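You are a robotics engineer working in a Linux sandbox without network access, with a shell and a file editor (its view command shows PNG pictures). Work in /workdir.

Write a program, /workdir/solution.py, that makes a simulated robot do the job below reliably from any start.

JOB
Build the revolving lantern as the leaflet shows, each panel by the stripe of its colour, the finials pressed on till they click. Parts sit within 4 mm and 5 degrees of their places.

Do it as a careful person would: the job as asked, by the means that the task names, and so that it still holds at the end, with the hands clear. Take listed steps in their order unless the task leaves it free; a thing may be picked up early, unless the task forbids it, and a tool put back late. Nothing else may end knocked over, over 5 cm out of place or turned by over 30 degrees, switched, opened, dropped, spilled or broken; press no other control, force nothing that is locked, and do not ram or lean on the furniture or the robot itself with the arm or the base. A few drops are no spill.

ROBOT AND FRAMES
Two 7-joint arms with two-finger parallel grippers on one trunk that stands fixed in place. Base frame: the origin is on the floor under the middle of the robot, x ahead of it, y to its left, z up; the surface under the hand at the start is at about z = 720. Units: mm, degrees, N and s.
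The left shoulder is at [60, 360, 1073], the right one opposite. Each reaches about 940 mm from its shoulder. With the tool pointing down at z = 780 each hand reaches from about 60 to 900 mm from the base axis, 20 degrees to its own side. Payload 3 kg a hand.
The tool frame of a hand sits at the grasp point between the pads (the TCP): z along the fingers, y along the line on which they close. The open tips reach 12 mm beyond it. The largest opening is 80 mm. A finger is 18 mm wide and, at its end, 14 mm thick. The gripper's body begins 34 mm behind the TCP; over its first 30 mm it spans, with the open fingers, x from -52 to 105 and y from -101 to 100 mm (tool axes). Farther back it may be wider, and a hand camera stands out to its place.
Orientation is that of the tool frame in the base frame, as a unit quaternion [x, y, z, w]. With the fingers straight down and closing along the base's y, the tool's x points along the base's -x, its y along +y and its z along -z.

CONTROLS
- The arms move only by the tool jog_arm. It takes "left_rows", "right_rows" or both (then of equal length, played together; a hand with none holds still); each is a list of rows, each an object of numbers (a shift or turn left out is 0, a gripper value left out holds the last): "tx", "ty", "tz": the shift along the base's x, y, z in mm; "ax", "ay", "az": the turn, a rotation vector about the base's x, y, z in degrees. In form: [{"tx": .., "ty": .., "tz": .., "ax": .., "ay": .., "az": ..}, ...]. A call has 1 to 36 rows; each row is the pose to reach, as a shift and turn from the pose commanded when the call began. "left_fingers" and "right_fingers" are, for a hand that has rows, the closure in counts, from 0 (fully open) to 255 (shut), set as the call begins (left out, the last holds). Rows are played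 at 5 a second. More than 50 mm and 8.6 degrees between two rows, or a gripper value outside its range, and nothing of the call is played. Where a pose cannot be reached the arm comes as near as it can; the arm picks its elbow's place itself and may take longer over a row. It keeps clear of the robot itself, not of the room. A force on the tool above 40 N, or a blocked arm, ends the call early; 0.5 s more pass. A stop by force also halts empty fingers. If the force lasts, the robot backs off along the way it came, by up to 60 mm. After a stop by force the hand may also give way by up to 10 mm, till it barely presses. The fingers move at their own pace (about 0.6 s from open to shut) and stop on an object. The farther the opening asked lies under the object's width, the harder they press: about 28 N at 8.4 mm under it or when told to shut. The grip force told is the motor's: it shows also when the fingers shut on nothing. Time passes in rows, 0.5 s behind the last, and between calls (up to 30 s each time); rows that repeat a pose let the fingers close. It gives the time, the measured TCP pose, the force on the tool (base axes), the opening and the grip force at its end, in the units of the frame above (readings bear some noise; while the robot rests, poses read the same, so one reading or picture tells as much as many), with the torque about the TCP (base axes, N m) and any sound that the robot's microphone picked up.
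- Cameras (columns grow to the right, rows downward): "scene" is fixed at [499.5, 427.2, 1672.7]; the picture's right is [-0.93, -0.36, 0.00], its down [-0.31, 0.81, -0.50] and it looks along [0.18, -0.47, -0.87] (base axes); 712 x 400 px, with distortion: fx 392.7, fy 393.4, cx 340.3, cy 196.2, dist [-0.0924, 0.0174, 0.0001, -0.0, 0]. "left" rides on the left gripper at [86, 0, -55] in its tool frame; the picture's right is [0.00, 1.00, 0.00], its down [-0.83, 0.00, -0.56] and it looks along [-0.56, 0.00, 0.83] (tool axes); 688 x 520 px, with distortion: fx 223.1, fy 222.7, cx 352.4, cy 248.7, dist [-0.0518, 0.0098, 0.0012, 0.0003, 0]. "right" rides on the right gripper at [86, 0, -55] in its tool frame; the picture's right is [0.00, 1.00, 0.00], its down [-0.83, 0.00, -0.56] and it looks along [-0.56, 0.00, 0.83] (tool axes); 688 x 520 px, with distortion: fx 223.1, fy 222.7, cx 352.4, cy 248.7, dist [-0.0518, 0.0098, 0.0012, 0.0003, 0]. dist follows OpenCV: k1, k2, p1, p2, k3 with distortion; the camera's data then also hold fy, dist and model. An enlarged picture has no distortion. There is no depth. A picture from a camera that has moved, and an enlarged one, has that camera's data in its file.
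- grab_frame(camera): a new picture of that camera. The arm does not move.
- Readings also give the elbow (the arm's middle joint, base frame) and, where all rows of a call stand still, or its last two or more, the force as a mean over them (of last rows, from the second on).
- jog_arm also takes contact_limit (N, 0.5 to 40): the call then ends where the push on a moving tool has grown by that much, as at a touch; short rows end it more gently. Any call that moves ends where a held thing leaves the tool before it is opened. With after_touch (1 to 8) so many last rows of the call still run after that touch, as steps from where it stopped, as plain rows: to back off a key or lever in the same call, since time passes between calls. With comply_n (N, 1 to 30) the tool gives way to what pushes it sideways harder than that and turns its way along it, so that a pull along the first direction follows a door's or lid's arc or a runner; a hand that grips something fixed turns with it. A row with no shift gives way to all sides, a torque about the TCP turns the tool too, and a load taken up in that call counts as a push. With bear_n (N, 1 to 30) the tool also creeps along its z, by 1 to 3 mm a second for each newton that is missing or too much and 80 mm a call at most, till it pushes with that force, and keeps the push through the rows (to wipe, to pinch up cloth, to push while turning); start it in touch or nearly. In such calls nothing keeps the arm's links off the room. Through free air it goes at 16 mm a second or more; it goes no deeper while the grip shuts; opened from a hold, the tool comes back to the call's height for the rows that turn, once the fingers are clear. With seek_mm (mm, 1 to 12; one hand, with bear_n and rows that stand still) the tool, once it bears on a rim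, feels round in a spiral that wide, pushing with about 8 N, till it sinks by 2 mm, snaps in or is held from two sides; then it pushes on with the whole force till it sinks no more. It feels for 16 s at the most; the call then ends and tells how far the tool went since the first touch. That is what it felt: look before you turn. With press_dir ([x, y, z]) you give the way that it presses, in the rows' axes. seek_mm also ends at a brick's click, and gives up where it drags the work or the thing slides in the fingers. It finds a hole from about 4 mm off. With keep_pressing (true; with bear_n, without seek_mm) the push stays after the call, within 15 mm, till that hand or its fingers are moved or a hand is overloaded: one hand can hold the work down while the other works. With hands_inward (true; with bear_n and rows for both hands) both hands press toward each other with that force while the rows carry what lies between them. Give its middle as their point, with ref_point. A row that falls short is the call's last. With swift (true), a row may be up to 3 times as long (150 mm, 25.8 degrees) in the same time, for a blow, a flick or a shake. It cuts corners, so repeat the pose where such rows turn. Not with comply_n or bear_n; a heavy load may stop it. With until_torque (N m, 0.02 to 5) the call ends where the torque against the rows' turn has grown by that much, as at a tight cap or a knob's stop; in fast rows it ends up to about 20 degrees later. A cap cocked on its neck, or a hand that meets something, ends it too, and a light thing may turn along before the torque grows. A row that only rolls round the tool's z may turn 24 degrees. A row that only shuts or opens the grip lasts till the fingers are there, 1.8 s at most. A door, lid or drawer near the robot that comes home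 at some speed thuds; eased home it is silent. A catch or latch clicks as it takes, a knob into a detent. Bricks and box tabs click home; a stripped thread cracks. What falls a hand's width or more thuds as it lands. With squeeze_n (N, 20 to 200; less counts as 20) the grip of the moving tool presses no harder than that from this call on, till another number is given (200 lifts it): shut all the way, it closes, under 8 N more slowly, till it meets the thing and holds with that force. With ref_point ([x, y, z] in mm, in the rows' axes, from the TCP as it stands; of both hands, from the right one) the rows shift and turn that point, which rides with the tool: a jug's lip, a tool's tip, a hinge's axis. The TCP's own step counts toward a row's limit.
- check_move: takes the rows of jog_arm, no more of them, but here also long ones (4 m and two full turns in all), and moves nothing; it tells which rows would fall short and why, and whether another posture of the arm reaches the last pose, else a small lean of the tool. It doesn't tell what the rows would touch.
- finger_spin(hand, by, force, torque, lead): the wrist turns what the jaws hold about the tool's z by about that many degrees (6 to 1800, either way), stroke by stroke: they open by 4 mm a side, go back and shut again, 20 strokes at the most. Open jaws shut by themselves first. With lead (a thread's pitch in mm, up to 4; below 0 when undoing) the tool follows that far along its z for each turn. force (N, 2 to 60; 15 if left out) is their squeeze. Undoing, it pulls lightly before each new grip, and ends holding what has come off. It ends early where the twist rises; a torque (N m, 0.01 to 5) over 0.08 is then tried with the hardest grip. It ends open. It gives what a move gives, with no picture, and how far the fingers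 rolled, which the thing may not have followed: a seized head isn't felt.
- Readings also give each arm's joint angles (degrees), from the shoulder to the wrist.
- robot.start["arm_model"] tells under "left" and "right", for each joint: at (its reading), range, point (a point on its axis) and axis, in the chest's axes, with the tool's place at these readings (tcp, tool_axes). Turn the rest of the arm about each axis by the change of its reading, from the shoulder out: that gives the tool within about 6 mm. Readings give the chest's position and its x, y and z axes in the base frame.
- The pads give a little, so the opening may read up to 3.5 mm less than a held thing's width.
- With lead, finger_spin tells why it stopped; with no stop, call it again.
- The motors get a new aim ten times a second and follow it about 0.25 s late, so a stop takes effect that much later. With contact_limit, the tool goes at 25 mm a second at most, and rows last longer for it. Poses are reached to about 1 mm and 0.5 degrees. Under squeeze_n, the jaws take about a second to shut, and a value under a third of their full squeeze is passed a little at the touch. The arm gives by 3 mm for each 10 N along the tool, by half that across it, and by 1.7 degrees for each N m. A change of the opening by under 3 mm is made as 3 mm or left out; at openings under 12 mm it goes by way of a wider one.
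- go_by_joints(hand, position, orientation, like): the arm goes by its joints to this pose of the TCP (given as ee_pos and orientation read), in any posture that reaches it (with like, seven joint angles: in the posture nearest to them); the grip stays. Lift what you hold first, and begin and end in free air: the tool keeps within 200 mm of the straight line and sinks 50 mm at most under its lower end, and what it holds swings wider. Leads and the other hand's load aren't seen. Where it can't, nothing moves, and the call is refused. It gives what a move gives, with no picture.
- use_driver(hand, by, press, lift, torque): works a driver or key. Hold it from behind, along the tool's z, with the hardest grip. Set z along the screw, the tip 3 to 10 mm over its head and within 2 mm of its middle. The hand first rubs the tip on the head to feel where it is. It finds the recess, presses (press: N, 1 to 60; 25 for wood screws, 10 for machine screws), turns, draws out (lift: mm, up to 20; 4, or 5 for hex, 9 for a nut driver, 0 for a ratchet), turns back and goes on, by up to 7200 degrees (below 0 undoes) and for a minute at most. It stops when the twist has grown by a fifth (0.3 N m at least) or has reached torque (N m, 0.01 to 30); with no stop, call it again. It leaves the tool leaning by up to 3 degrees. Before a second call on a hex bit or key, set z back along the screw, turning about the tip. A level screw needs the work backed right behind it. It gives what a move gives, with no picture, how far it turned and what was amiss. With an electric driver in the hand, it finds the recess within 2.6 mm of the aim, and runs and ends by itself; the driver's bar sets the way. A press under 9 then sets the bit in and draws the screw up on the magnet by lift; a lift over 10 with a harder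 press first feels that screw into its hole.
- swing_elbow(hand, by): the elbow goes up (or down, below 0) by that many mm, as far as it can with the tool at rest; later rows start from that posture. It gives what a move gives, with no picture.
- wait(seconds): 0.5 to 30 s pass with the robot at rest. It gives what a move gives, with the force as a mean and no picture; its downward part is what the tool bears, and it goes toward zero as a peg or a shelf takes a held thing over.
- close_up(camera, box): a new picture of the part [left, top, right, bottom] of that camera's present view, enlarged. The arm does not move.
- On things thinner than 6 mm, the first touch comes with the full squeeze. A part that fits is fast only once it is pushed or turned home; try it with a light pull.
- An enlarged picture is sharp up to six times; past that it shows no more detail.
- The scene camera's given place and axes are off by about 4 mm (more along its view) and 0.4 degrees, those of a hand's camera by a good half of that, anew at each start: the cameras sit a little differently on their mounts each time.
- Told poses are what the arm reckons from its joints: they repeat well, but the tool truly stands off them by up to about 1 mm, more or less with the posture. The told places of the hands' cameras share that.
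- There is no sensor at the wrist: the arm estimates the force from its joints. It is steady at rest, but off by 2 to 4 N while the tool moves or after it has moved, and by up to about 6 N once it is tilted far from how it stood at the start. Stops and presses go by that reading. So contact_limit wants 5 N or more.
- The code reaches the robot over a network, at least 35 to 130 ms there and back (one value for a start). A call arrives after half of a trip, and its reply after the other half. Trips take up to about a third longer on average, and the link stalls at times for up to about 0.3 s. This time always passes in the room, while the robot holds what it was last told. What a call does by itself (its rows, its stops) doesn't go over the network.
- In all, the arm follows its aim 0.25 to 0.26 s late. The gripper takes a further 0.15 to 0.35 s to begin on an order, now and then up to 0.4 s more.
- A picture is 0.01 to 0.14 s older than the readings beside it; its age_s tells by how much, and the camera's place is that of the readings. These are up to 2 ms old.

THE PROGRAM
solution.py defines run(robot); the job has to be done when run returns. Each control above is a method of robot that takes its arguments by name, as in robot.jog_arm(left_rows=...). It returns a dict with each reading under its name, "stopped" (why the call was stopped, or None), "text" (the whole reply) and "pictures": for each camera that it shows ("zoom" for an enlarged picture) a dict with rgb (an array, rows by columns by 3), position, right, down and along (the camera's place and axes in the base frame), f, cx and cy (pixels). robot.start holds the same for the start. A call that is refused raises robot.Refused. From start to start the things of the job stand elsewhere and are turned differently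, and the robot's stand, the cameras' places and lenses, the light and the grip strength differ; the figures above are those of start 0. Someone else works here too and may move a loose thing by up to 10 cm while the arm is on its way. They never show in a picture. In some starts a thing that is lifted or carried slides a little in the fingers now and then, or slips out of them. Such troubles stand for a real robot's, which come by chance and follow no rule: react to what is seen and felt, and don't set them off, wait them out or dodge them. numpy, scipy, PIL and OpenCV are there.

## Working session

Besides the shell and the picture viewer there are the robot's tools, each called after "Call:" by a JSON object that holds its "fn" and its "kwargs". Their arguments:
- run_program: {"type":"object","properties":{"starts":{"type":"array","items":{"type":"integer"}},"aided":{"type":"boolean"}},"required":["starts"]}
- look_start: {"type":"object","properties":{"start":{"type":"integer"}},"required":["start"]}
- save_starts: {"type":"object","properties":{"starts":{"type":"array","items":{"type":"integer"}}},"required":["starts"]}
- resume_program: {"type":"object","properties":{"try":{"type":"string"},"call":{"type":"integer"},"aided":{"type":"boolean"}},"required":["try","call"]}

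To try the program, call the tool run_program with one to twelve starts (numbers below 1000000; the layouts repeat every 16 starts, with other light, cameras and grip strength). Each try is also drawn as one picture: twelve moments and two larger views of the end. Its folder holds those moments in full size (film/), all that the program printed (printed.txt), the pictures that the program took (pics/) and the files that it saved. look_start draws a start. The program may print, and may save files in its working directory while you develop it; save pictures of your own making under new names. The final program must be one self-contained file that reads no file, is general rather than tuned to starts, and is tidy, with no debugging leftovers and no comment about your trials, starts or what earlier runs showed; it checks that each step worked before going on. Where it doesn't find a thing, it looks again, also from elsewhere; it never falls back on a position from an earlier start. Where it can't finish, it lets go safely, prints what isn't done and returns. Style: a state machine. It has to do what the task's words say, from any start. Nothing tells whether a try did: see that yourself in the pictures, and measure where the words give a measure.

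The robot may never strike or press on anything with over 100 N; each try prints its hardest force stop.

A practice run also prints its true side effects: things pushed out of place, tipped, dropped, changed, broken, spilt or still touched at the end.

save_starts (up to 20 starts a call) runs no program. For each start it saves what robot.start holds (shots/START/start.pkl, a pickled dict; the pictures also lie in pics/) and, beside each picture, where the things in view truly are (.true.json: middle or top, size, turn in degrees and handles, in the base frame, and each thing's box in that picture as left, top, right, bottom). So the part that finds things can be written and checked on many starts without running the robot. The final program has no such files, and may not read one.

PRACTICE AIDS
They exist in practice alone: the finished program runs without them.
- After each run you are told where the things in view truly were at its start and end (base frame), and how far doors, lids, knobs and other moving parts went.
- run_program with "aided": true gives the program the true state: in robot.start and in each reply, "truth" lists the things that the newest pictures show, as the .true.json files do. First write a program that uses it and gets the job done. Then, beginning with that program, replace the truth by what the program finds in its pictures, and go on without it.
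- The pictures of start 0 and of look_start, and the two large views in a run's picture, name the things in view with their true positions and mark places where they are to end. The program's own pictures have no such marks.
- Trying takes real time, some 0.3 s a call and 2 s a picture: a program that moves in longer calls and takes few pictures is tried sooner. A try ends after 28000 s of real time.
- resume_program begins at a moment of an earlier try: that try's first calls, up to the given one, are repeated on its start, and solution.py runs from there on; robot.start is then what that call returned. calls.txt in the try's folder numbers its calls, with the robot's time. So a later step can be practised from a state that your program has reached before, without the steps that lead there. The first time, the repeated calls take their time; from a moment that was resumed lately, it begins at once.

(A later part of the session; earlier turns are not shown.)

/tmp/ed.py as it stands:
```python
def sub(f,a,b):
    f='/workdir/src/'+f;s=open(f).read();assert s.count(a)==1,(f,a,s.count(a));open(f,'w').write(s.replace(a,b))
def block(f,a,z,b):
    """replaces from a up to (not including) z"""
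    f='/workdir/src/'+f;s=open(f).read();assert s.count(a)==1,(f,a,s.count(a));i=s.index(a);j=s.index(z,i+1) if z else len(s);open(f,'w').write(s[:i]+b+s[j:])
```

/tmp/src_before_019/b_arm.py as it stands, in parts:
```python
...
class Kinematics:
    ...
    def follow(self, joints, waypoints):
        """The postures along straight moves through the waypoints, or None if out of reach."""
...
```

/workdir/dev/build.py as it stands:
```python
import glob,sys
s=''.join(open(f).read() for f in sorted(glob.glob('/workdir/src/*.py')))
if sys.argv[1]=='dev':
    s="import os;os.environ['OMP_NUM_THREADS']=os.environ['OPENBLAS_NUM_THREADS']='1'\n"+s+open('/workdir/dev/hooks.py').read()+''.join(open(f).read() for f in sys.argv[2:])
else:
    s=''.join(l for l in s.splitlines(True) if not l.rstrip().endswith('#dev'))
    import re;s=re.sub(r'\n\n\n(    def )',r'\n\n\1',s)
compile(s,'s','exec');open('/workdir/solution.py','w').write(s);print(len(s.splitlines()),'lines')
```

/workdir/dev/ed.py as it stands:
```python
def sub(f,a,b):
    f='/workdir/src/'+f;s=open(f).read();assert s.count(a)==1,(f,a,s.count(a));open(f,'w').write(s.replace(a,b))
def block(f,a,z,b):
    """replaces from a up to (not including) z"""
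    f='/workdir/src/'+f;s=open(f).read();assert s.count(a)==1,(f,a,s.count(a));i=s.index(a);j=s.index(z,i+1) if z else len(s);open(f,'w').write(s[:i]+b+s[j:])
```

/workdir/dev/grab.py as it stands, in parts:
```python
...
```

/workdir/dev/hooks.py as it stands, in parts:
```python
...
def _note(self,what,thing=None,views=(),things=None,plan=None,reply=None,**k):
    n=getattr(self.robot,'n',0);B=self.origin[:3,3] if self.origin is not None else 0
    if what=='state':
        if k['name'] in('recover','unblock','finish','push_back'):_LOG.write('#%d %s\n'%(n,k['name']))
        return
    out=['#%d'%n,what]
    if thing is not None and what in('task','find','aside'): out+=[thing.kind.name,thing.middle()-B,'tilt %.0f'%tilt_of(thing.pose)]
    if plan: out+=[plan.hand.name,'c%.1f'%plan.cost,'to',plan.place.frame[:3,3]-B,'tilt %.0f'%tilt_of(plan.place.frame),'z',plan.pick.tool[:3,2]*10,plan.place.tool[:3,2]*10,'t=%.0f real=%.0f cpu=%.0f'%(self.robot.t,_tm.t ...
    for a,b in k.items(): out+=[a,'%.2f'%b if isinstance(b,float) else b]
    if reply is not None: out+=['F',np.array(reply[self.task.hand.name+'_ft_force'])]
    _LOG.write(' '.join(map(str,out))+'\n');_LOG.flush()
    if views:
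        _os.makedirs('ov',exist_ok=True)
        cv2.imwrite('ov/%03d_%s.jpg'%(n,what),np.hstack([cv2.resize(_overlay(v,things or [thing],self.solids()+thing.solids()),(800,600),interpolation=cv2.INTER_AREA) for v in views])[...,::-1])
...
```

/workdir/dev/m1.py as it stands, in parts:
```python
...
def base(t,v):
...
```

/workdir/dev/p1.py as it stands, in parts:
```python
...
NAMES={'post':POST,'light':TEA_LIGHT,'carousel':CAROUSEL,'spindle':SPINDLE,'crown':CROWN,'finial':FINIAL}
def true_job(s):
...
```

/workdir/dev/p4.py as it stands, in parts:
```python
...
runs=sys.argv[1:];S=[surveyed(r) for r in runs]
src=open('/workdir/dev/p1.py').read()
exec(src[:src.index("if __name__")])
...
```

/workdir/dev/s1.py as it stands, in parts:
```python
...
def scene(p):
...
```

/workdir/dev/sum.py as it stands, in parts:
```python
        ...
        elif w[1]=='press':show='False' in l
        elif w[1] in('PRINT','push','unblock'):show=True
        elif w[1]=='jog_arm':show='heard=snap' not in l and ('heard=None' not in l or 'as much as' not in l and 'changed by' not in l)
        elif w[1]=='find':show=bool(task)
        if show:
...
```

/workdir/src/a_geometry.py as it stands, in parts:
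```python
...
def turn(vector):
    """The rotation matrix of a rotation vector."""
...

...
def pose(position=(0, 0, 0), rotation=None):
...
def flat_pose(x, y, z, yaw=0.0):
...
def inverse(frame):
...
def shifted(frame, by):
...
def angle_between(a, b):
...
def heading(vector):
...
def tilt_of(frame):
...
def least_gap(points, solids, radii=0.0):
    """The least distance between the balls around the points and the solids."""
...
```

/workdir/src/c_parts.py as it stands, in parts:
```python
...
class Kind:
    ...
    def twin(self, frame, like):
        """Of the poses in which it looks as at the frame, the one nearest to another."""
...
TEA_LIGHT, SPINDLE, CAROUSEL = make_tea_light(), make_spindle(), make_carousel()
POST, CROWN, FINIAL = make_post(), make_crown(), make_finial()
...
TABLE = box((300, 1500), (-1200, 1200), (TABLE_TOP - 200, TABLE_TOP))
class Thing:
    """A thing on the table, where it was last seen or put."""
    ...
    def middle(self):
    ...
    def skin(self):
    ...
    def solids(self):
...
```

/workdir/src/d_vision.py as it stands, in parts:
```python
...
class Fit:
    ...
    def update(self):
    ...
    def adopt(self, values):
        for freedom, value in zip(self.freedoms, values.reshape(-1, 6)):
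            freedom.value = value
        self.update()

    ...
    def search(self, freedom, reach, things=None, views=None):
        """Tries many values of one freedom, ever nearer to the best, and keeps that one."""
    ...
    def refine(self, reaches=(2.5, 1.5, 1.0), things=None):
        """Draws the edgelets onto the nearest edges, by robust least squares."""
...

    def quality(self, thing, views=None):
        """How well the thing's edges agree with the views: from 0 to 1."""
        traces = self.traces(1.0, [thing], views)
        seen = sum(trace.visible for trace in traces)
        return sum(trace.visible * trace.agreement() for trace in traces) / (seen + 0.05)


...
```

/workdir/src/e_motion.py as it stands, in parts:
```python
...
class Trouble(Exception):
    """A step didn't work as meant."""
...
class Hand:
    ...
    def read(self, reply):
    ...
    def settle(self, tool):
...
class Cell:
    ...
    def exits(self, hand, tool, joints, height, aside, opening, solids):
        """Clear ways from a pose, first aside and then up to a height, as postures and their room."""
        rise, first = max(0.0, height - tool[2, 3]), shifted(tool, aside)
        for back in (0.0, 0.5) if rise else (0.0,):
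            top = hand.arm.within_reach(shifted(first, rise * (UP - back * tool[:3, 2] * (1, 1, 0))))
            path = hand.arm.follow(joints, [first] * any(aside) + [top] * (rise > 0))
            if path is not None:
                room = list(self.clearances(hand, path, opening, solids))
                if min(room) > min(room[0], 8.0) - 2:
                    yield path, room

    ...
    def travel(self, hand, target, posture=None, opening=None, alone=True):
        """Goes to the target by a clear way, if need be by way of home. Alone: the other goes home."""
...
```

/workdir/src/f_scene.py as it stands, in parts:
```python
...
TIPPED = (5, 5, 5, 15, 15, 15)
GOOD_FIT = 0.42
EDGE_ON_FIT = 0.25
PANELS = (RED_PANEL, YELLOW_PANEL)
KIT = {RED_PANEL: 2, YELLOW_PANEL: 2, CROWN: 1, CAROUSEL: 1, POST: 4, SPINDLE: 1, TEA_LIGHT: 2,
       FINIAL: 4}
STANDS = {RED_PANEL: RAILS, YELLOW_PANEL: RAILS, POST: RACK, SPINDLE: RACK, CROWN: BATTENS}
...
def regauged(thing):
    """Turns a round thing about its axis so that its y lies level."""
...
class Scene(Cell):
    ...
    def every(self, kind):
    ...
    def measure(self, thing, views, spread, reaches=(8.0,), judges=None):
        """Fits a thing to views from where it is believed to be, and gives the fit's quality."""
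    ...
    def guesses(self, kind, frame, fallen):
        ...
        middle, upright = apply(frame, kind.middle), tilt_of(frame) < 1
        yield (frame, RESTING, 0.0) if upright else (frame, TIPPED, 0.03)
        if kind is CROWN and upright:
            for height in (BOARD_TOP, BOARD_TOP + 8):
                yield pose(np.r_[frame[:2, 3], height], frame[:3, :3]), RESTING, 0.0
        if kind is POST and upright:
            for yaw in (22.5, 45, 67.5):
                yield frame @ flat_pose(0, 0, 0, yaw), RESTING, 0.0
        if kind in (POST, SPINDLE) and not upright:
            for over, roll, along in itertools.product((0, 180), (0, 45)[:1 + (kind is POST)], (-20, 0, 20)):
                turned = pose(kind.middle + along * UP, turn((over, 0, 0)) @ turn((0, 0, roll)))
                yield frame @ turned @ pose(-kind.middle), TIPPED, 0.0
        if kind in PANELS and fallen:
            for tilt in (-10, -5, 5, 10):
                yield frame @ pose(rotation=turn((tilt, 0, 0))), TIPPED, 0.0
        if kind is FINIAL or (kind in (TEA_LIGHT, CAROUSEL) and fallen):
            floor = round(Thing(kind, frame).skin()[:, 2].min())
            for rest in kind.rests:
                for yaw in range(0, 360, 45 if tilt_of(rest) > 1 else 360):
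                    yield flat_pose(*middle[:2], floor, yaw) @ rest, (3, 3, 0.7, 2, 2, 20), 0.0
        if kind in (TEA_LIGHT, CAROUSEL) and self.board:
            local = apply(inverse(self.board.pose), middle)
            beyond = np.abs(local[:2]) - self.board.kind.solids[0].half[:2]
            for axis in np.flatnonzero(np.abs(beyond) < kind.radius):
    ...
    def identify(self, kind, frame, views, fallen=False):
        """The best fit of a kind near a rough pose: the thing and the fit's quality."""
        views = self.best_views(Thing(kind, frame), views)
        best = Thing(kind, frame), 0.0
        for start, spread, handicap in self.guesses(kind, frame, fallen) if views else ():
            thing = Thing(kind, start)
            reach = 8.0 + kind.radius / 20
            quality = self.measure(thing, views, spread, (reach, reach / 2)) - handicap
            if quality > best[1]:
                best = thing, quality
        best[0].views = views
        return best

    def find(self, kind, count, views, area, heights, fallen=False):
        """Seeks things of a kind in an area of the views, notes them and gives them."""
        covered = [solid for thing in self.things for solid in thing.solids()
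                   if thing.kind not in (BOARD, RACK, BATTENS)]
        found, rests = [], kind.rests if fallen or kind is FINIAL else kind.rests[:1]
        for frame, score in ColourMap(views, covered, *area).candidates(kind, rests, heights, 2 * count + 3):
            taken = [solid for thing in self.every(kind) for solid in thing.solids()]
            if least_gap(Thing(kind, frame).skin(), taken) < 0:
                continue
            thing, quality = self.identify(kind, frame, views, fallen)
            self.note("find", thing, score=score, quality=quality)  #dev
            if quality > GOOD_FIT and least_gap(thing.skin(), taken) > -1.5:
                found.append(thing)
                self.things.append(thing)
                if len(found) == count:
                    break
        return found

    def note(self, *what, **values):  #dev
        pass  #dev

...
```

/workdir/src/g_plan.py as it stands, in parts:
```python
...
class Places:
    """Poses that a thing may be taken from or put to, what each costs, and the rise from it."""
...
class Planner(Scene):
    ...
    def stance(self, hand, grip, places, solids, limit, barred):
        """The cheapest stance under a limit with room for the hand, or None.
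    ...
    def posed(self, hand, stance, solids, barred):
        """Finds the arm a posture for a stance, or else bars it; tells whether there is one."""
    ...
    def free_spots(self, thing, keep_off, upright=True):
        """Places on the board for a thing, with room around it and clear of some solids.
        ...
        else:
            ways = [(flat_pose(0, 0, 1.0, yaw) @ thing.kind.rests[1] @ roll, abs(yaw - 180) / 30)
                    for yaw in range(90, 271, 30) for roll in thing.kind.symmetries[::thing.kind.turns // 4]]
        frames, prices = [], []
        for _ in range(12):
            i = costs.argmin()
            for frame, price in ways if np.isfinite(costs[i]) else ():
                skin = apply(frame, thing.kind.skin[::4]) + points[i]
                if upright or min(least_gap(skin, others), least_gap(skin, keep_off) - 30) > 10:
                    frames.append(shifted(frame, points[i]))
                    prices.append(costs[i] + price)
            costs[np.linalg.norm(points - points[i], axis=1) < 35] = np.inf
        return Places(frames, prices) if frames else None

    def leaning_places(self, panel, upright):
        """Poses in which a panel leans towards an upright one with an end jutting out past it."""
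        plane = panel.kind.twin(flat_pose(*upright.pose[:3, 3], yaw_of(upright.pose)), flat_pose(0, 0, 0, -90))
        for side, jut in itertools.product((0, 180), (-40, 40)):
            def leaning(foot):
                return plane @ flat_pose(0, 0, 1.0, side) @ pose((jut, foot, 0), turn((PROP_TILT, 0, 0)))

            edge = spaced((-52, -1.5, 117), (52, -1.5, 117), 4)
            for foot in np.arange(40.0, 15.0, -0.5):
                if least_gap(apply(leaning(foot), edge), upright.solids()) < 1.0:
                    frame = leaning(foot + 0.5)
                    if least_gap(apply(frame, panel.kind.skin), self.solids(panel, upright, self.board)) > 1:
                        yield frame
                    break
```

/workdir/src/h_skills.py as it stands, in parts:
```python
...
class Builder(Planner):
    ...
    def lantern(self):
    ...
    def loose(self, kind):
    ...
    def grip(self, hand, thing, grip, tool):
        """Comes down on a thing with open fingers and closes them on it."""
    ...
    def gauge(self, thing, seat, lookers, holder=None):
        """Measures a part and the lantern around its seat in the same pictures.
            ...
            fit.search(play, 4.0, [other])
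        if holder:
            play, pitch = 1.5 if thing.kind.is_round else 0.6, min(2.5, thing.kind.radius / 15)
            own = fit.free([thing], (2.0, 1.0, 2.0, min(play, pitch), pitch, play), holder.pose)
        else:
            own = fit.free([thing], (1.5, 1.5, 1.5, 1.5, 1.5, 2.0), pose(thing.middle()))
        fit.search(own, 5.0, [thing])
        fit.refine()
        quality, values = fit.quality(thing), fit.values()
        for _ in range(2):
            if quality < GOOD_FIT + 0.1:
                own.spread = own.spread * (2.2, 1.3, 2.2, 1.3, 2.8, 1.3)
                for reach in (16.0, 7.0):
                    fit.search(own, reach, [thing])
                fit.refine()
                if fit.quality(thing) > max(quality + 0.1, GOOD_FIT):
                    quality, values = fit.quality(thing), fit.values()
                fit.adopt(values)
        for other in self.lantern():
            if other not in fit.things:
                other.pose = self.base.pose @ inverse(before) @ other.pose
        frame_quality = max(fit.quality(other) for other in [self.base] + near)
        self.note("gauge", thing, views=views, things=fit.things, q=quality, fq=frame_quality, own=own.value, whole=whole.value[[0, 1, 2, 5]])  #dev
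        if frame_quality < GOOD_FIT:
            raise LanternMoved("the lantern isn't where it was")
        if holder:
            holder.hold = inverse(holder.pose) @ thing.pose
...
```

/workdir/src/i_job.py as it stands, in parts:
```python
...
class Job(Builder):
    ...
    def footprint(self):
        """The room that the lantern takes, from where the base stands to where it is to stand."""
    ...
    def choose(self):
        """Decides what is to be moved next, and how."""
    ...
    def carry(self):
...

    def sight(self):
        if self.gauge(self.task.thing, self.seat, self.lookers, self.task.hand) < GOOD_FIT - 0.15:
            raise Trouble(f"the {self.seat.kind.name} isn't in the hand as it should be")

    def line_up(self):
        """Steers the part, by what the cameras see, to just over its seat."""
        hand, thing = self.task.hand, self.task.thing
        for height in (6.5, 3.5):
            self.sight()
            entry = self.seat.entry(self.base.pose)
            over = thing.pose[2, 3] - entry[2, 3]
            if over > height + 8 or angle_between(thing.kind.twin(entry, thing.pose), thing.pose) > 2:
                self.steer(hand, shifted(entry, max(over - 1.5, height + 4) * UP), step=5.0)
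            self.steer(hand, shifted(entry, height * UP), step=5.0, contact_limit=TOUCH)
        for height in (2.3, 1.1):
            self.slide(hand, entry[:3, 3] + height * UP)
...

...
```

```bash
cd /workdir; (python dev/grab.py 018_start17 274; python dev/grab.py 018_start20 133) & (python dev/grab.py 018_start21 151;  python dev/grab.py 018_start24 139); wait; python dev/s1.py runs/018_start17/seek274.pkl runs/018_start20/seek133.pkl runs/018_start21/seek151.pkl runs/018_start24/seek139.pkl
```

```text
   [ 743.1   23.4 1014.5] tilt 1 [-0.2  0.  10. ] {'q': 0.0}
   [726.6  -3.8 749.4] tilt 104 [ 0.   9.7 -2.4] {'score': 0.63, 'quality': np.float64(0.65)}
   [726.7  17.7 744.1] tilt 76 [-0.  -9.7  2.4] {'score': 0.58, 'quality': np.float64(0.61)}
runs/018_start17/seek274.pkl 6 4 s
   [ 735.5 -366.4  808. ] tilt 15 [-2.4 -0.9  9.7] {'q': np.float64(0.32)}
   [ 723.3 -342.2  799.7] tilt 25 [-4.2  0.1  9.1] {'score': 0.77, 'quality': np.float64(0.44)}
runs/018_start20/seek133.pkl 6 1 s
   [ 777.9 -364.7  786.1] tilt 18 [-3.   0.   9.5] {'q': np.float64(0.72)}
runs/018_start21/seek151.pkl 6 0 s
   [ 778.6 -216.3  786.7] tilt 18 [-3.   0.   9.5] {'q': np.float64(0.7)}
runs/018_start24/seek139.pkl 6 0 s
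```

View /workdir/m0.jpg

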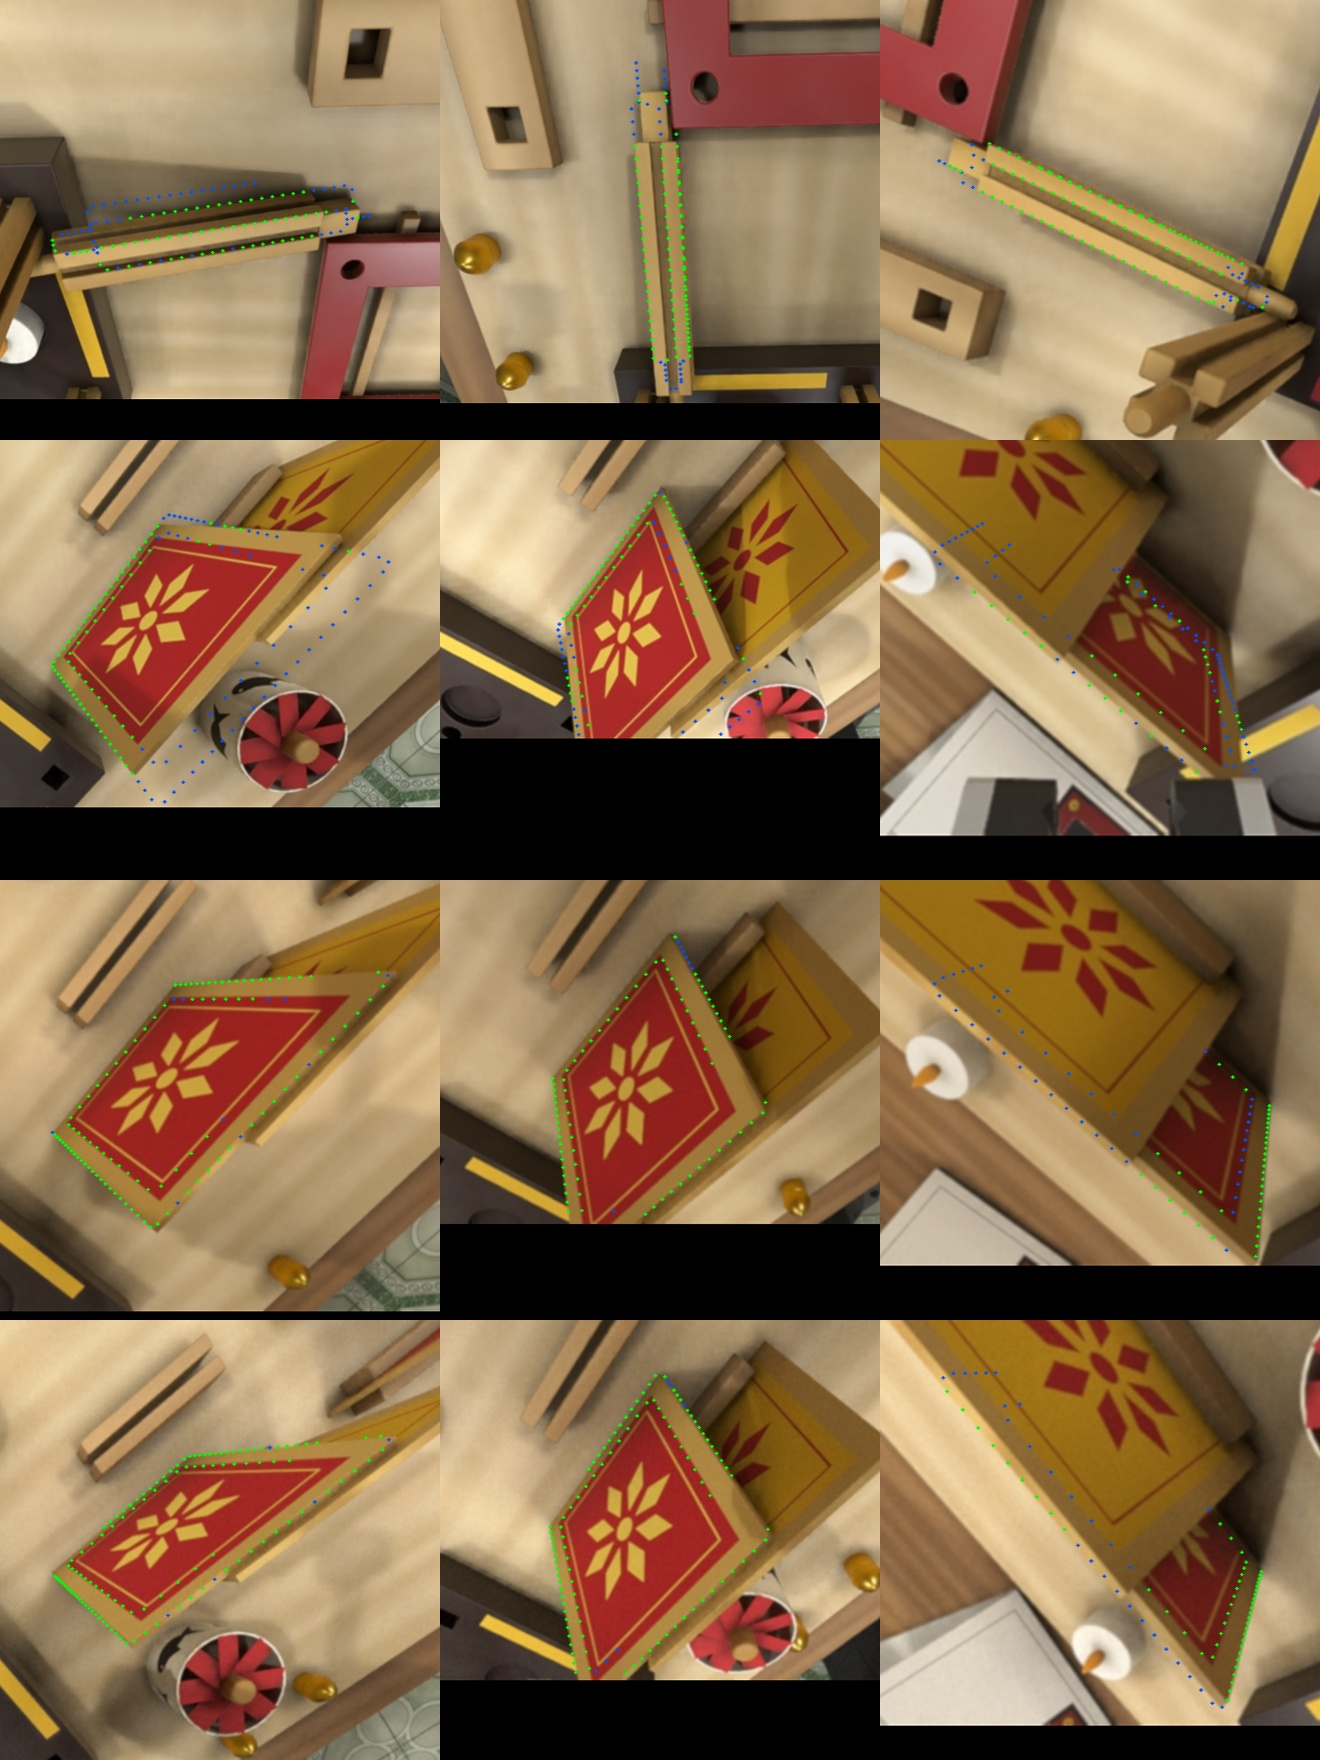

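```bash
cd /workdir; cat > /tmp/e.py <<'E'
exec(open('/workdir/dev/ed.py').read())
f='f_scene.py'
block(f,'''        if kind in (POST, SPINDLE) and not upright:''','''        if kind is FINIAL or (kind in''','')
sub(f,'''        best[0].views = views
        return best
''','''        best[0].views = views
        return self.polish(*best) if fallen and best[1] > GOOD_FIT / 2 else best

    def polish(self, thing, quality):
        """Starts a fit anew from poses all around the best so far that doesn't cut into things."""
        kind, random = thing.kind, np.random.default_rng(0)
        firm = [TABLE] + [solid for other in self.things if other.kind.edges is not None for solid in other.solids()]

        def cut(other):
            return 0.03 * max(0.0, -least_gap(other.skin(), firm) - 2)

        quality, idle = quality - cut(thing), 0
        while idle < POLISH_TRIES:
            spin = turn(random.normal(size=3) * (5, 5, 25 if kind is POST else 5) * max(1, 40 / kind.radius))
            over = turn((180 * (kind in (POST, SPINDLE) and idle % 3 == 2), 0, 0))
            shift = random.normal(size=3) * np.ptp(kind.skin, axis=0).clip(50) / 10
            other = Thing(kind, thing.pose @ pose(kind.middle + shift, spin @ over) @ pose(-kind.middle))
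            value = self.measure(other, thing.views, TIPPED, (12.0, 6.0)) - cut(other)
            idle = 0 if value > quality + 0.01 else idle + 1
            if value > quality:
                thing.pose, quality = other.pose, value
        return thing, quality
''')
sub(f,'''EDGE_ON_FIT = 0.25
''','''EDGE_ON_FIT = 0.25
POLISH_TRIES = 50
''')
sub(f,'if quality > GOOD_FIT and least_gap','if quality > GOOD_FIT + 0.05 * fallen and least_gap')
E
python /tmp/e.py; python dev/s1.py runs/018_start17/seek274.pkl runs/018_start20/seek133.pkl runs/018_start21/seek151.pkl; python - <<'E'
import cv2
i=cv2.imread('/workdir/m0.jpg');cv2.imwrite('/workdir/m0.jpg',cv2.resize(i[:880],None,fx=.8,fy=.8,interpolation=cv2.INTER_AREA))
E
```

```text
   [ 743.1   23.4 1014.5] tilt 1 [-0.2  0.  10. ] {'q': 0.0}
   [729.3   3.1 755.3] tilt 76 [-0.  -9.7  2.4] {'score': 0.63, 'quality': np.float64(0.64)}
runs/018_start17/seek274.pkl 6 8 s
   [ 727.7 -341.5  787.5] tilt 18 [-3.1 -0.1  9.5] {'q': np.float64(0.74)}
runs/018_start20/seek133.pkl 6 4 s
   [ 777.9 -364.8  786.2] tilt 18 [-3.   0.   9.5] {'q': np.float64(0.73)}
runs/018_start21/seek151.pkl 6 3 s
```

View /workdir/m0.jpg

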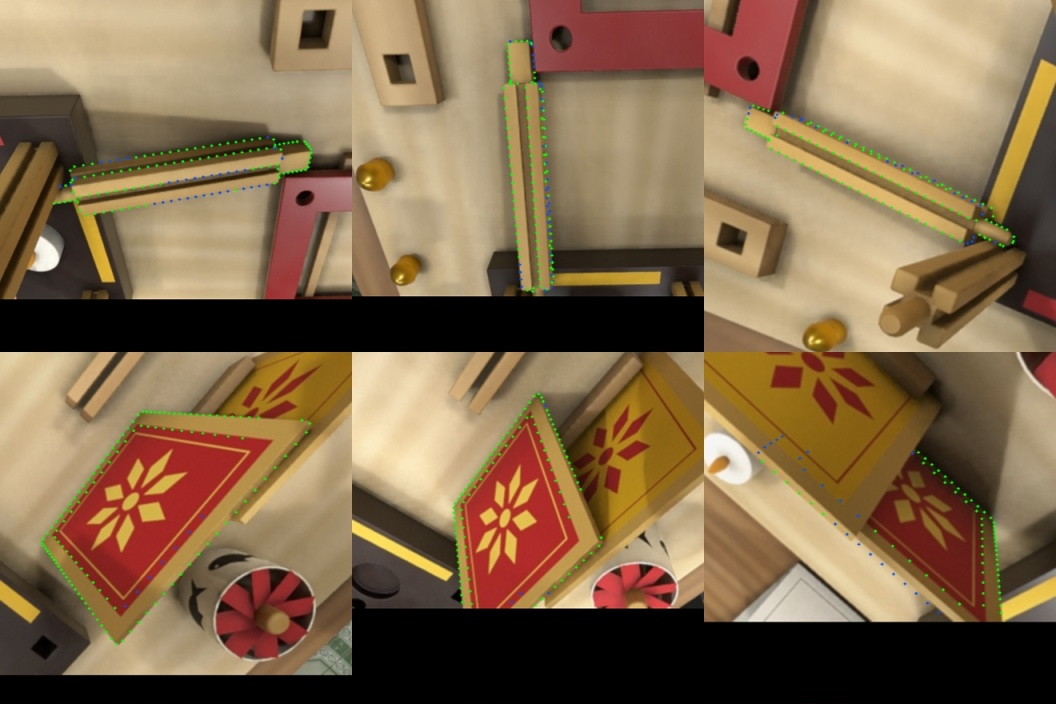

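```bash
cd /workdir; cat dev/p1.py; cat > /tmp/e.py <<'E'
exec(open('/workdir/dev/ed.py').read())
f='h_skills.py'
block(f,'''        quality, values = fit.quality(thing), fit.values()
''','''        for other in self.lantern():''','''        quality = fit.quality(thing)
        if quality < GOOD_FIT + 0.1:
            quality = fit.start_over(own, thing, (4, 1, 5, 1.5, 10, 1.5) if holder else (5, 5, 5, 4, 4, 4))
''')
sub('d_vision.py','''    def quality(self, thing, views=None):''','''    def start_over(self, freedom, thing, spread):
        """Seeks a clearly better fit of a thing with a wider spread, and gives the quality."""
        random, freedom.spread = np.random.default_rng(0), np.array(spread, float)
        quality, values, gain = self.quality(thing), self.values(), 0.1
        for count in range(30):
            freedom.value = freedom.value * (count % 2) + random.normal(size=6) * spread / (1 + count % 2)
            self.update()
            for reach in (14.0, 6.0):
                self.search(freedom, reach, [thing])
            self.refine()
            if self.quality(thing) > quality + gain:
                quality, values, gain = self.quality(thing), self.values(), 0.0
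            self.adopt(values)
        return quality

    def quality(self, thing, views=None):''')
sub('d_vision.py','''zip(self.freedoms, values.reshape(-1, 6)):''','''zip(self.freedoms, values.reshape(-1, 6).copy()):''')
f='i_job.py'
block(f,'''    def sight(self):''','''    def line_up''','''    def sight(self):
        """Measures the held part; if it has slid far, the way to its seat has to be planned anew."""
        hand, before = self.task.hand, self.task.hand.hold
        if self.gauge(hand.load, self.seat, self.lookers, hand) < GOOD_FIT - 0.15:
            hand.hold = before
            raise Trouble(f"the {self.seat.kind.name} isn't in the hand as it should be")
        if angle_between(self.seat.kind.twin(before, hand.hold), hand.hold) > 7:
            raise Trouble(f"the {self.seat.kind.name} has turned in the fingers")

''')
sub('g_plan.py','(-40, 40))','(-50, 50))')
E
python /tmp/e.py
```

```text
# plan the whole job on true layouts
exec(open('/workdir/dev/off.py').read())
Bs={0:(760,-80),1:(810,-130),2:(760,20),3:(810,-80),4:(760,-180),5:(810,-180),6:(810,-130),7:(760,-80),8:(810,-30),9:(810,-130),10:(760,-180),11:(760,-80),12:(760,-180),13:(810,-80),14:(810,-180),15:(810,-80)}
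NAMES={'post':POST,'light':TEA_LIGHT,'carousel':CAROUSEL,'spindle':SPINDLE,'crown':CROWN,'finial':FINIAL}
def true_job(s):
    st=pickle.load(open(f'/workdir/shots/{s}/start.pkl','rb'));J=Job(Fake(st));B=np.array([*Bs[s],732.])
    J.base=Thing(BASE,pose(B));J.board=Thing(BOARD,pose(B+(-41,0,-12)));J.things=[J.base,J.board,Thing(LEAFLET,pose(B+(140,15,-12)))]
    rng=np.random.default_rng(s)
    for t in truth(s):
        n=t['name'].split();k=NAMES.get(n[-1]);c=np.array(t['centre'],float)
        if k in(TEA_LIGHT,CAROUSEL,FINIAL):
            d=np.array([-1,0,0.]) if c[0]-B[0]<-195 and (c[1]-B[1]>-425) else np.array([0,-1,0.])
            if k is FINIAL:d=turn((0,0,rng.uniform(0,360)))@d;c[2]=740.3 if t['tilt'] else 744.5
            R=turn(t['tilt']*np.cross(UP,d));th=Thing(k,pose(c-R@k.middle,R));regauged(th);J.things.append(th)
    while len(J.every(FINIAL))<4:
        y=max((-90,-30,30,90),key=lambda y:min(abs(f.middle()[1]-B[1]-y) for f in J.every(FINIAL)))
        J.things.append(Thing(FINIAL,pose(B+(-125,y,0))@turn4(rng.uniform(0,360))@FINIAL.rests[1]))
    for y in(200,250,300,350,400):J.things+=[Thing(POST if y<400 else SPINDLE,pose(B+(-145,y,0))),Thing(RACK,pose(B+(-145,y,0)))]
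    J.things+=[Thing(CROWN,pose(B+(0,270,8))),Thing(BATTENS,pose(B+(0,270,0)))]
    for k,x,y in((YELLOW_PANEL,-43,-225),(RED_PANEL,22,-225),(RED_PANEL,-43,-362),(YELLOW_PANEL,22,-362)):
        f=flat_pose(*B+(x,y,0),90);J.things+=[Thing(k,f@pose(rotation=turn((rng.choice([-2,2]),0,0)))),Thing(RAILS,f)]
    return J,B
def turn4(a):return flat_pose(0,0,0,a)
def desc(J,p,B):
    sl=lambda st:min(p.hand.arm.slack(st.tool),p.hand.arm.slack(st.above))
    return '%s %s c%.0f(%.0f %.0f) sl%.0f/%.0f'%(p.thing.kind.name[:5],p.hand.name[0],p.cost,p.pick.cost,p.place.cost,sl(p.pick),sl(p.place))
if __name__=='__main__':
  for s in map(int,sys.argv[1:]):
    J,B=true_job(s);t0=time.time();J.origin=J.base.pose;out=[]
    J.note=lambda *a,**k:out.append('drag%.0f:%.1f'%(k['drag'],k['worst'])) if a[0]=='site' else None
    J.site=J.best_site();out.append('%.0fs'%(time.time()-t0))
    try:
      while True:
        t1=time.time();st=J.choose()
        if st==J.unblock:st=st()
        if st==J.push_back:break
        p=J.task;th=p.thing;th.pose=p.place.frame;th.support=p.support
        if J.seat:J.seat.thing=th
        elif th.kind is FINIAL and tilt_of(th.pose)<30:tl=tilt_of(th.pose);th.pose=flat_pose(*th.pose[:2,3],732);out.append('[%d %d t%.0f]'%(*(th.pose[:2,3]-B[:2]),tl))
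        if len(out)>25 or time.time()-t0>240:raise Trouble('loop')
        J.left_lying.discard(th)
        if th.kind is FINIAL and J.seat and (p.cost>9 or tilt_of(p.pick.frame)>30) or p.cost>9 and th.kind is not FINIAL or not J.seat and th.kind is not FINIAL or tilt_of(th.pose)>60 or time.time()-t1>15:out.append(desc(J,p,B)+' %.0fs;'%(time.time()-t1))
    except Trouble as e:out.append('FAIL '+str(e))
    print(s,*out,'total %.0fs'%(time.time()-t0),flush=True)Traceback (most recent call last):
  File "/tmp/e.py", line 3, in <module>
    block(f,'''        quality, values = fit.quality(thing), fit.values()
    ~~~~~^^^^^^^^^^^^^^^^^^^^^^^^^^^^^^^^^^^^^^^^^^^^^^^^^^^^^^^^^^^^^^^^
    ''','''        for other in self.lantern():''','''        quality = fit.quality(thing)
    ^^^^^^^^^^^^^^^^^^^^^^^^^^^^^^^^^^^^^^^^^^^^^^^^^^^^^^^^^^^^^^^^^^^^^^^^^^^^^^^^^^^^^^
            if quality < GOOD_FIT + 0.1:
            ^^^^^^^^^^^^^^^^^^^^^^^^^^^^
                quality = fit.start_over(own, thing, (4, 1, 5, 1.5, 10, 1.5) if holder else (5, 5, 5, 4, 4, 4))
                ^^^^^^^^^^^^^^^^^^^^^^^^^^^^^^^^^^^^^^^^^^^^^^^^^^^^^^^^^^^^^^^^^^^^^^^^^^^^^^^^^^^^^^^^^^^^^^^
    ''')
    ^^^^
  File "<string>", line 5, in block
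AssertionError: ('/workdir/src/h_skills.py', '        quality, values = fit.quality(thing), fit.values()\n', 2)
```

```bash
cd /workdir; sed -i "s/^block(f,'''        quality, values = fit.quality(thing), fit.values()\$/block(f,'''        quality, values = fit.quality(thing), fit.values()\n        for _ in range(2):/" /tmp/e.py; python /tmp/e.py
cat > dev/p5.py <<'E'
# random drops: python dev/p5.py KIND N
exec(open('/workdir/dev/p1.py').read().split("if __name__")[0])
kind=NAMES[sys.argv[1]];res=[]
for trial in range(int(sys.argv[2])):
    rng=np.random.default_rng(trial);s=int(rng.integers(16));J,B=true_job(s);J.origin=J.base.pose
    J.base.pose=J.site=shifted(J.origin,(-37*(B[0]>800),0,0))
    seats=[x for x in J.seats if x.kind is kind];last=seats[rng.integers(len(seats))]
    for f,y in zip(J.every(FINIAL),(-150,-100,60,110)):f.pose=pose(B+(-183,y,0))
    for seat in J.seats[:J.seats.index(last)]:seat.thing=J.loose(seat.kind)[0];seat.thing.pose=J.base.pose@seat.local
    for t in J.loose(TEA_LIGHT)+J.loose(CAROUSEL):
        if t.pose[0,3]>B[0]:t.pose=pose(B+(-150,-300,0))
    part=J.loose(kind)[0]
    while True:
        rest=kind.rests[1 if kind is not TEA_LIGHT else rng.integers(1,3)] if kind is not CROWN else np.eye(4)
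        part.pose=flat_pose(*B+(rng.uniform(-180,90),rng.uniform(-300,300),0),rng.uniform(0,360))@rest
        if least_gap(part.skin(),J.solids(part,J.board))>.5 and (np.abs(part.middle()-J.board.pose[:3,3])[0]<150):break
    regauged(part);out=[s,(part.middle()-B)[:2].round(),'top to %.0f tilt %.0f'%(heading(part.pose[:3,2]),tilt_of(part.pose))];t0=time.time()
    try:
        for n in range(6):
            st=J.choose()
            if st==J.unblock:st=st()
            p=J.task;th=p.thing;th.pose=p.place.frame;th.support=p.support;J.left_lying.discard(th)
            if not J.seat and tilt_of(th.pose)<30 and th.kind not in STANDS:th.pose=flat_pose(*th.pose[:2,3],732)
            out.append('%s %s c%.0f %s;'%(th.kind.name[:4],p.hand.name[0],p.cost,'SEAT' if J.seat else 't%.0f'%tilt_of(th.pose)))
            if J.seat:J.seat.thing=th
            if J.seat and th is part:break
        else:out.append('FAIL loop')
    except Trouble as e:out.append('FAIL')
    print(*out,'%.0fs'%(time.time()-t0),flush=True)
E
(timeout 280 python dev/p5.py post 10; timeout 280 python dev/p5.py spindle 8) > /tmp/a.txt 2>&1 & (timeout 280 python dev/p5.py light 8; timeout 140 python dev/p5.py carousel 6;  timeout 140 python dev/p5.py crown 5) > /tmp/b.txt 2>&1; wait; cat /tmp/a.txt /tmp/b.txt
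```

```text
13 [ -75. -219.] top to -100 tilt 90 post l c1 SEAT; yell r c4 t12; red  r c4 t12; post r c12 SEAT; 2s
7 [  33. -118.] top to 163 tilt 90 post l c1 SEAT; FAIL 2s
13 [ 81. 110.] top to 141 tilt 90 post r c3 SEAT; post l c1 SEAT; post l c13 SEAT; 1s
12 [-22. 143.] top to -16 tilt 90 post r c2 SEAT; post r c1 SEAT; post r c1 SEAT; FAIL 3s
11 [-16. 123.] top to -21 tilt 90 FAIL 2s
10 [-165.  -70.] top to 147 tilt 90 post r c10 SEAT; 0s
7 [-91. 108.] top to 44 tilt 90 post l c1 SEAT; post l c10 SEAT; 0s
15 [ 89. 176.] top to -136 tilt 90 post l c1 SEAT; FAIL 1s
11 [ -80. -129.] top to 6 tilt 90 post r c2 SEAT; post l c1 SEAT; yell r c4 t12; post r c20 SEAT; 2s
6 [ 66. 125.] top to -160 tilt 90 FAIL 1s
13 [-107. -275.] top to 6 tilt 90 FAIL 2s
7 [  33. -118.] top to 163 tilt 90 FAIL 2s
13 [ 81. 110.] top to 141 tilt 90 FAIL 1s
12 [-155.  -40.] top to 172 tilt 90 spin r c12 SEAT; 1s
11 [-16. 123.] top to -21 tilt 90 FAIL 3s
10 [-165.  -70.] top to 147 tilt 90 spin r c13 SEAT; 1s
7 [-87. -79.] top to 135 tilt 90 spin r c14 SEAT; 1s
15 [ 42. 178.] top to 168 tilt 90 FAIL 2s
13 [-169. -290.] top to -67 tilt 137 FAIL 2s
7 [-173.  152.] top to -166 tilt 137 FAIL 8s
13 [ 81. 110.] top to 141 tilt 90 tea  r c3 SEAT; FAIL 3s
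12 [-149.  -65.] top to -174 tilt 137 tea  r c3 SEAT; FAIL 7s
11 [  84. -251.] top to -141 tilt 137 FAIL 2s
10 [ -41. -129.] top to 19 tilt 90 FAIL 3s
7 [ -9. 105.] top to 119 tilt 90 FAIL 13s
15 [  56. -297.] top to -64 tilt 137 FAIL 1s
13 [-107. -275.] top to 6 tilt 90 yell r c4 t12; red  r c4 t12; caro r c5 SEAT; 8s
7 [  77. -214.] top to -18 tilt 90 caro r c29 t0; caro r c1 SEAT; 1s
13 [-18. 137.] top to 68 tilt 90 caro l c7 SEAT; 1s
12 [-155.  -40.] top to 172 tilt 90 caro r c4 SEAT; 0s
11 [-16. 123.] top to -21 tilt 90 caro l c24 t0; caro r c1 SEAT; 6s
10 [-165.  -70.] top to 147 tilt 90 caro r c4 SEAT; 0s
13 [-160. -289.] top to 0 tilt 0 crow r c4 SEAT; 0s
7 [-178.   87.] top to 0 tilt 0 crow r c3 SEAT; 1s
13 [-165. -135.] top to 0 tilt 0 crow r c4 SEAT; 2s
12 [-178. -261.] top to 0 tilt 0 crow r c4 SEAT; 0s
11 [-144. -278.] top to 0 tilt 0 crow r c3 SEAT; 0s
```

```bash
cd /workdir; cat > /tmp/e.py <<'E'
s=open('/workdir/dev/p5.py').read()
s=s.replace("    except Trouble as e:out.append('FAIL')","""    except Trouble as e:
        starts=Places(part.pose@kind.symmetries);pk=[]
        for nm,sol in(('all',J.solids(part)),('board',[TABLE]+J.board.solids())):
            c=[(g,h,J.stance(h,g,starts,sol,np.inf,[])) for g in kind.grips for h in J.hands];c=[x for x in c if x[2]];pk.append(len(c))
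            if nm=='all':pk.append(sum(J.posed(h,st,sol,[]) for g,h,st in c))
        sp=J.free_spots(part,J.footprint(),False)
        out.append('FAIL picks/posed/free %s spots %s'%(pk,sp and len(sp.frames)))""")
open('/workdir/dev/p5.py','w').write(s)
E
python /tmp/e.py; (timeout 280 python dev/p5.py post 10; timeout 280 python dev/p5.py spindle 8) > /tmp/a.txt 2>&1 & (timeout 280 python dev/p5.py light 8) > /tmp/b.txt 2>&1; wait; cat /tmp/a.txt /tmp/b.txt | grep FAIL
```

```text
7 [  33. -118.] top to 163 tilt 90 post l c1 SEAT; FAIL picks/posed/free [0, 0, 17] spots None 2s
12 [-22. 143.] top to -16 tilt 90 post r c2 SEAT; post r c1 SEAT; post r c1 SEAT; FAIL picks/posed/free [2, 2, 22] spots None 4s
11 [-16. 123.] top to -21 tilt 90 FAIL picks/posed/free [2, 2, 20] spots None 2s
15 [ 89. 176.] top to -136 tilt 90 post l c1 SEAT; FAIL picks/posed/free [0, 0, 0] spots None 1s
6 [ 66. 125.] top to -160 tilt 90 FAIL picks/posed/free [0, 0, 6] spots None 1s
13 [-107. -275.] top to 6 tilt 90 FAIL picks/posed/free [0, 0, 15] spots None 3s
7 [  33. -118.] top to 163 tilt 90 FAIL picks/posed/free [0, 0, 12] spots None 2s
13 [ 81. 110.] top to 141 tilt 90 FAIL picks/posed/free [1, 0, 2] spots None 1s
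11 [-16. 123.] top to -21 tilt 90 FAIL picks/posed/free [10, 7, 14] spots None 4s
15 [ 42. 178.] top to 168 tilt 90 FAIL picks/posed/free [0, 0, 6] spots None 3s
13 [-169. -290.] top to -67 tilt 137 FAIL picks/posed/free [4, 4, 5] spots None 3s
7 [-173.  152.] top to -166 tilt 137 FAIL picks/posed/free [10, 10, 10] spots None 9s
13 [ 81. 110.] top to 141 tilt 90 tea  r c3 SEAT; FAIL picks/posed/free [0, 0, 0] spots None 4s
12 [-149.  -65.] top to -174 tilt 137 tea  r c3 SEAT; FAIL picks/posed/free [10, 10, 10] spots None 7s
11 [  84. -251.] top to -141 tilt 137 FAIL picks/posed/free [0, 0, 5] spots None 3s
10 [ -41. -129.] top to 19 tilt 90 FAIL picks/posed/free [0, 0, 11] spots None 3s
7 [ -9. 105.] top to 119 tilt 90 FAIL picks/posed/free [2, 0, 39] spots None 16s
15 [  56. -297.] top to -64 tilt 137 FAIL picks/posed/free [0, 0, 4] spots None 2s
```

```bash
cd /workdir; sed -i 's/least_gap(skin, keep_off) - 30) > 10/least_gap(skin, keep_off) - 25) > 10/' src/g_plan.py;  (timeout 280 python dev/p5.py post 6; timeout 200 python dev/p1.py 3 9) > /tmp/a.txt 2>&1 & (timeout 280 python dev/p5.py light 4; timeout 200 python dev/p1.py 4 8 ) > /tmp/b.txt 2>&1; wait; cat /tmp/a.txt /tmp/b.txt; cat > /tmp/t.py <<'E'
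# route checks offline
exec(open('/workdir/dev/p1.py').read().split("if __name__")[0])
J,B=true_job(3);J.origin=J.site=J.base.pose
class R:
    Refused=Exception
def play(hand,poses,opening=None,**k):
    path=hand.arm.follow(hand.joints,poses);assert path is not None
    hand.joints=path[-1];hand.aim=poses[-1];hand.settle(poses[-1]);print('   ',hand.name,len(poses),'top %.0f'%max(p[2,3] for p in poses),hand.joints);return dict(stopped=None)
J.play=play;J.raise_elbow=lambda *a:None;J.has_room=lambda *a:True
for n in range(9):
    st=J.choose()
    if st==J.unblock:st=st()
    p=J.task;t0=time.time();print(p.thing.kind.name)
    J.travel(p.hand,p.pick.above,p.pick.posture,p.pick.opening);p.hand.load,p.hand.hold=p.thing,inverse(p.grip.tool);p.hand.opening=p.grip.width;J.carry()
    p.hand.load=None;p.thing.pose=p.place.frame;p.thing.support=p.support;print('  %.1f s'%(time.time()-t0),len(J.lookers))
    if J.seat:J.seat.thing=p.thing
    elif tilt_of(p.thing.pose)<30 and not p.support:p.thing.pose=flat_pose(*p.thing.pose[:2,3],732)
E
timeout 250 python /tmp/t.py 2>&1 | tail -50
```

```text
13 [ -75. -219.] top to -100 tilt 90 post l c1 SEAT; yell r c4 t12; red  r c4 t12; post r c12 SEAT; 2s
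7 [  33. -118.] top to 163 tilt 90 post l c1 SEAT; FAIL picks/posed/free [0, 0, 17] spots 160 2s
13 [ 81. 110.] top to 141 tilt 90 post r c3 SEAT; post l c1 SEAT; post l c13 SEAT; 1s
12 [-22. 143.] top to -16 tilt 90 post r c2 SEAT; post r c1 SEAT; post r c1 SEAT; post r c22 t90; post l c15 SEAT; 5s
11 [-16. 123.] top to -21 tilt 90 post r c23 t90; post l c13 SEAT; 2s
10 [-165.  -70.] top to 147 tilt 90 post r c10 SEAT; 1s
3 drag0:inf drag15:inf drag30:12.7 drag44:7.6 drag58:5.1 9s [-181 -160 t8] [-181 130 t14] [-181 -220 t19] [-181 10 t19] base r c2(0 0) sl47/87 0s; red p r c4(1 1) sl41/123 20s; yello r c4(1 1) sl39/134 14s; tea l r c14(8 2) sl4/112 6s; red p r c14(1 9) sl105/3 1s; total 99s
9 drag0:inf drag15:inf drag30:8.9 drag44:5.9 6s [-181 130 t0] [-181 -160 t0] [-181 60 t8] [-61 400 t14] base r c1(0 0) sl37/78 0s; tea l r c13(9 1) sl3/116 4s; yello r c7(3 1) sl15/86 4s; total 37s
13 [-169. -290.] top to -67 tilt 137 tea  r c15 t90; tea  r c9 SEAT; 11s
7 [-173.  152.] top to -166 tilt 137 tea  r c12 t90; tea  r c7 SEAT; 12s
13 [ 81. 110.] top to 141 tilt 90 tea  r c3 SEAT; FAIL picks/posed/free [0, 0, 0] spots 336 3s
12 [-149.  -65.] top to -174 tilt 137 tea  r c3 SEAT; tea  r c12 t90; tea  r c7 SEAT; 9s
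4 drag0:4.4 1s [-181 -30 t19] [-181 130 t14] tea l r c6(4 1) sl71/111 26s; red p r c4(1 1) sl68/183 22s; total 68s
8 drag0:inf drag15:inf drag30:inf drag44:11.9 drag58:7.4 8s [-181 -220 t0] [-181 130 t8] [-181 -170 t8] finia l c12(1 6) sl40/46 7s; base r c2(1 0) sl28/78 6s; red p r c6(4 1) sl14/104 6s; tea l r c12(6 3) sl9/45 3s; finia l c11(2 3) sl88/69 23s; finia l c13(4 3) sl69/156 34s; [-181 -170 t8] total 122s
finial
    left 9 top 1120 [ -0.  -33.7 -14.6 142.8  -8.5  70.2  -9.3]
Traceback (most recent call last):
  File "/tmp/t.py", line 14, in <module>
    J.travel(p.hand,p.pick.above,p.pick.posture,p.pick.opening);p.hand.load,p.hand.hold=p.thing,inverse(p.grip.tool);p.hand.opening=p.grip.width;J.carry()
    ~~~~~~~~^^^^^^^^^^^^^^^^^^^^^^^^^^^^^^^^^^^^^^^^^^^^^^^^^^^
  File "all", line 1218, in travel
  File "all", line 1185, in route
  File "all", line 1170, in exits
TypeError: can't multiply sequence by non-int of type 'numpy.bool'
```

```bash
cd /workdir; sed -i 's/\[first\] \* any(aside) + \[top\] \* (rise > 0))/[first] * any(aside) + ([top] if rise else []))/' src/e_motion.py; timeout 400 python /tmp/t.py 2>&1 | tail -60
```

```text
finial
    left 9 top 1120 [ -0.  -33.7 -14.6 142.8  -8.5  70.2  -9.3]
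    right 10 top 1032 [ 21.2  41.1  -3.  116.2 -20.2  -4.6  21.5]
    right 22 top 858 [ 39.8  42.9  -2.4 104.2 -70.8  54.  -41.5]
  0.3 s 0
finial
    right 21 top 859 [  6.7  39.4   9.6 117.4   0.3   2.4 -16.8]
    right 24 top 859 [ 55.2  47.  -15.2 100.7 -88.4  37.3 -40.5]
  0.2 s 0
finial
    right 17 top 901 [ 20.7  57.1  12.4  73.9  -4.4  50.  -90.4]
    right 16 top 864 [  59.    41.5  -31.3  118.2 -116.5   30.8  -13.1]
  0.5 s 0
finial
    right 16 top 864 [  19.2   54.2   10.1   77.5   -5.7   54.9 -146.2]
    right 12 top 793 [ 83.4  60.1 -52.5 108.3 -78.4  14.5 -30.2]
  0.3 s 0
red panel
    right 19 top 940 [ 11.9  52.1 -14.   68.4  12.8  58.9 -93.1]
    right 32 top 980 [ 46.   45.5 -41.3  96.7  39.9  40.3  77.6]
  1.4 s 0
tea light
    right 43 top 976 [   4.8   64.4    3.    66.6  -12.2   24.5 -164.5]
    right 10 top 860 [  31.9   63.1  -11.    67.3  -15.5   34.  -120.1]
    left 16 top 1128 [ 10.8  54.2   4.2  73.   47.9  29.9 -78.9]
  1.2 s 2
yellow panel
    left 16 top 1125 [ -0.1 -33.7 -14.5 142.8  -8.5  70.2  -9.4]
    right 36 top 884 [ 20.8  60.3 -42.4  65.9  40.1  65.6  68.8]
    right 5 top 883 [ 37.4  45.1 -43.9  99.2  45.7  41.1  62. ]
  0.3 s 2
tea light
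    right 19 top 937 [  2.8  74.8 -21.7  49.8  36.5  35.4 -24.6]
    right 16 top 898 [ 24.2  56.2  -7.   81.   36.6  23.1 -49.9]
    left 17 top 1126 [  22.7   48.4    0.6   82.2  100.    29.2 -120.4]
  1.4 s 2
spindle
    right 18 top 1120 [ 10.7 -35.7 -23.5 142.6 -14.2  71.4  -4.1]
    left 17 top 980 [  24.9   26.1  -16.2  119.8  122.3   10.  -121.8]
    left 16 top 961 [ 47.6  66.  -24.4  63.7  47.5  16.9 -26.5]
    right 14 top 1135 [ 14.5  48.6 -10.5  73.   32.3  53.7   9.5]
  1.4 s 2
```

```bash
cd /workdir; sed -i "s/w\[1\] in('PRINT','push','unblock')/w[1] in('PRINT','push','unblock','found')/; s/elif w\[1\]=='find':show=bool(task)/elif w[1]=='elbow':show=float(w[5])>25/" dev/sum.py; sed -i "s/what in('task','find','aside')/what in('task','find','found','aside')/" dev/hooks.py; python dev/build.py dev; python -c "import ast;ast.parse(open('solution.py').read())"
```

```text
2444 lines
```

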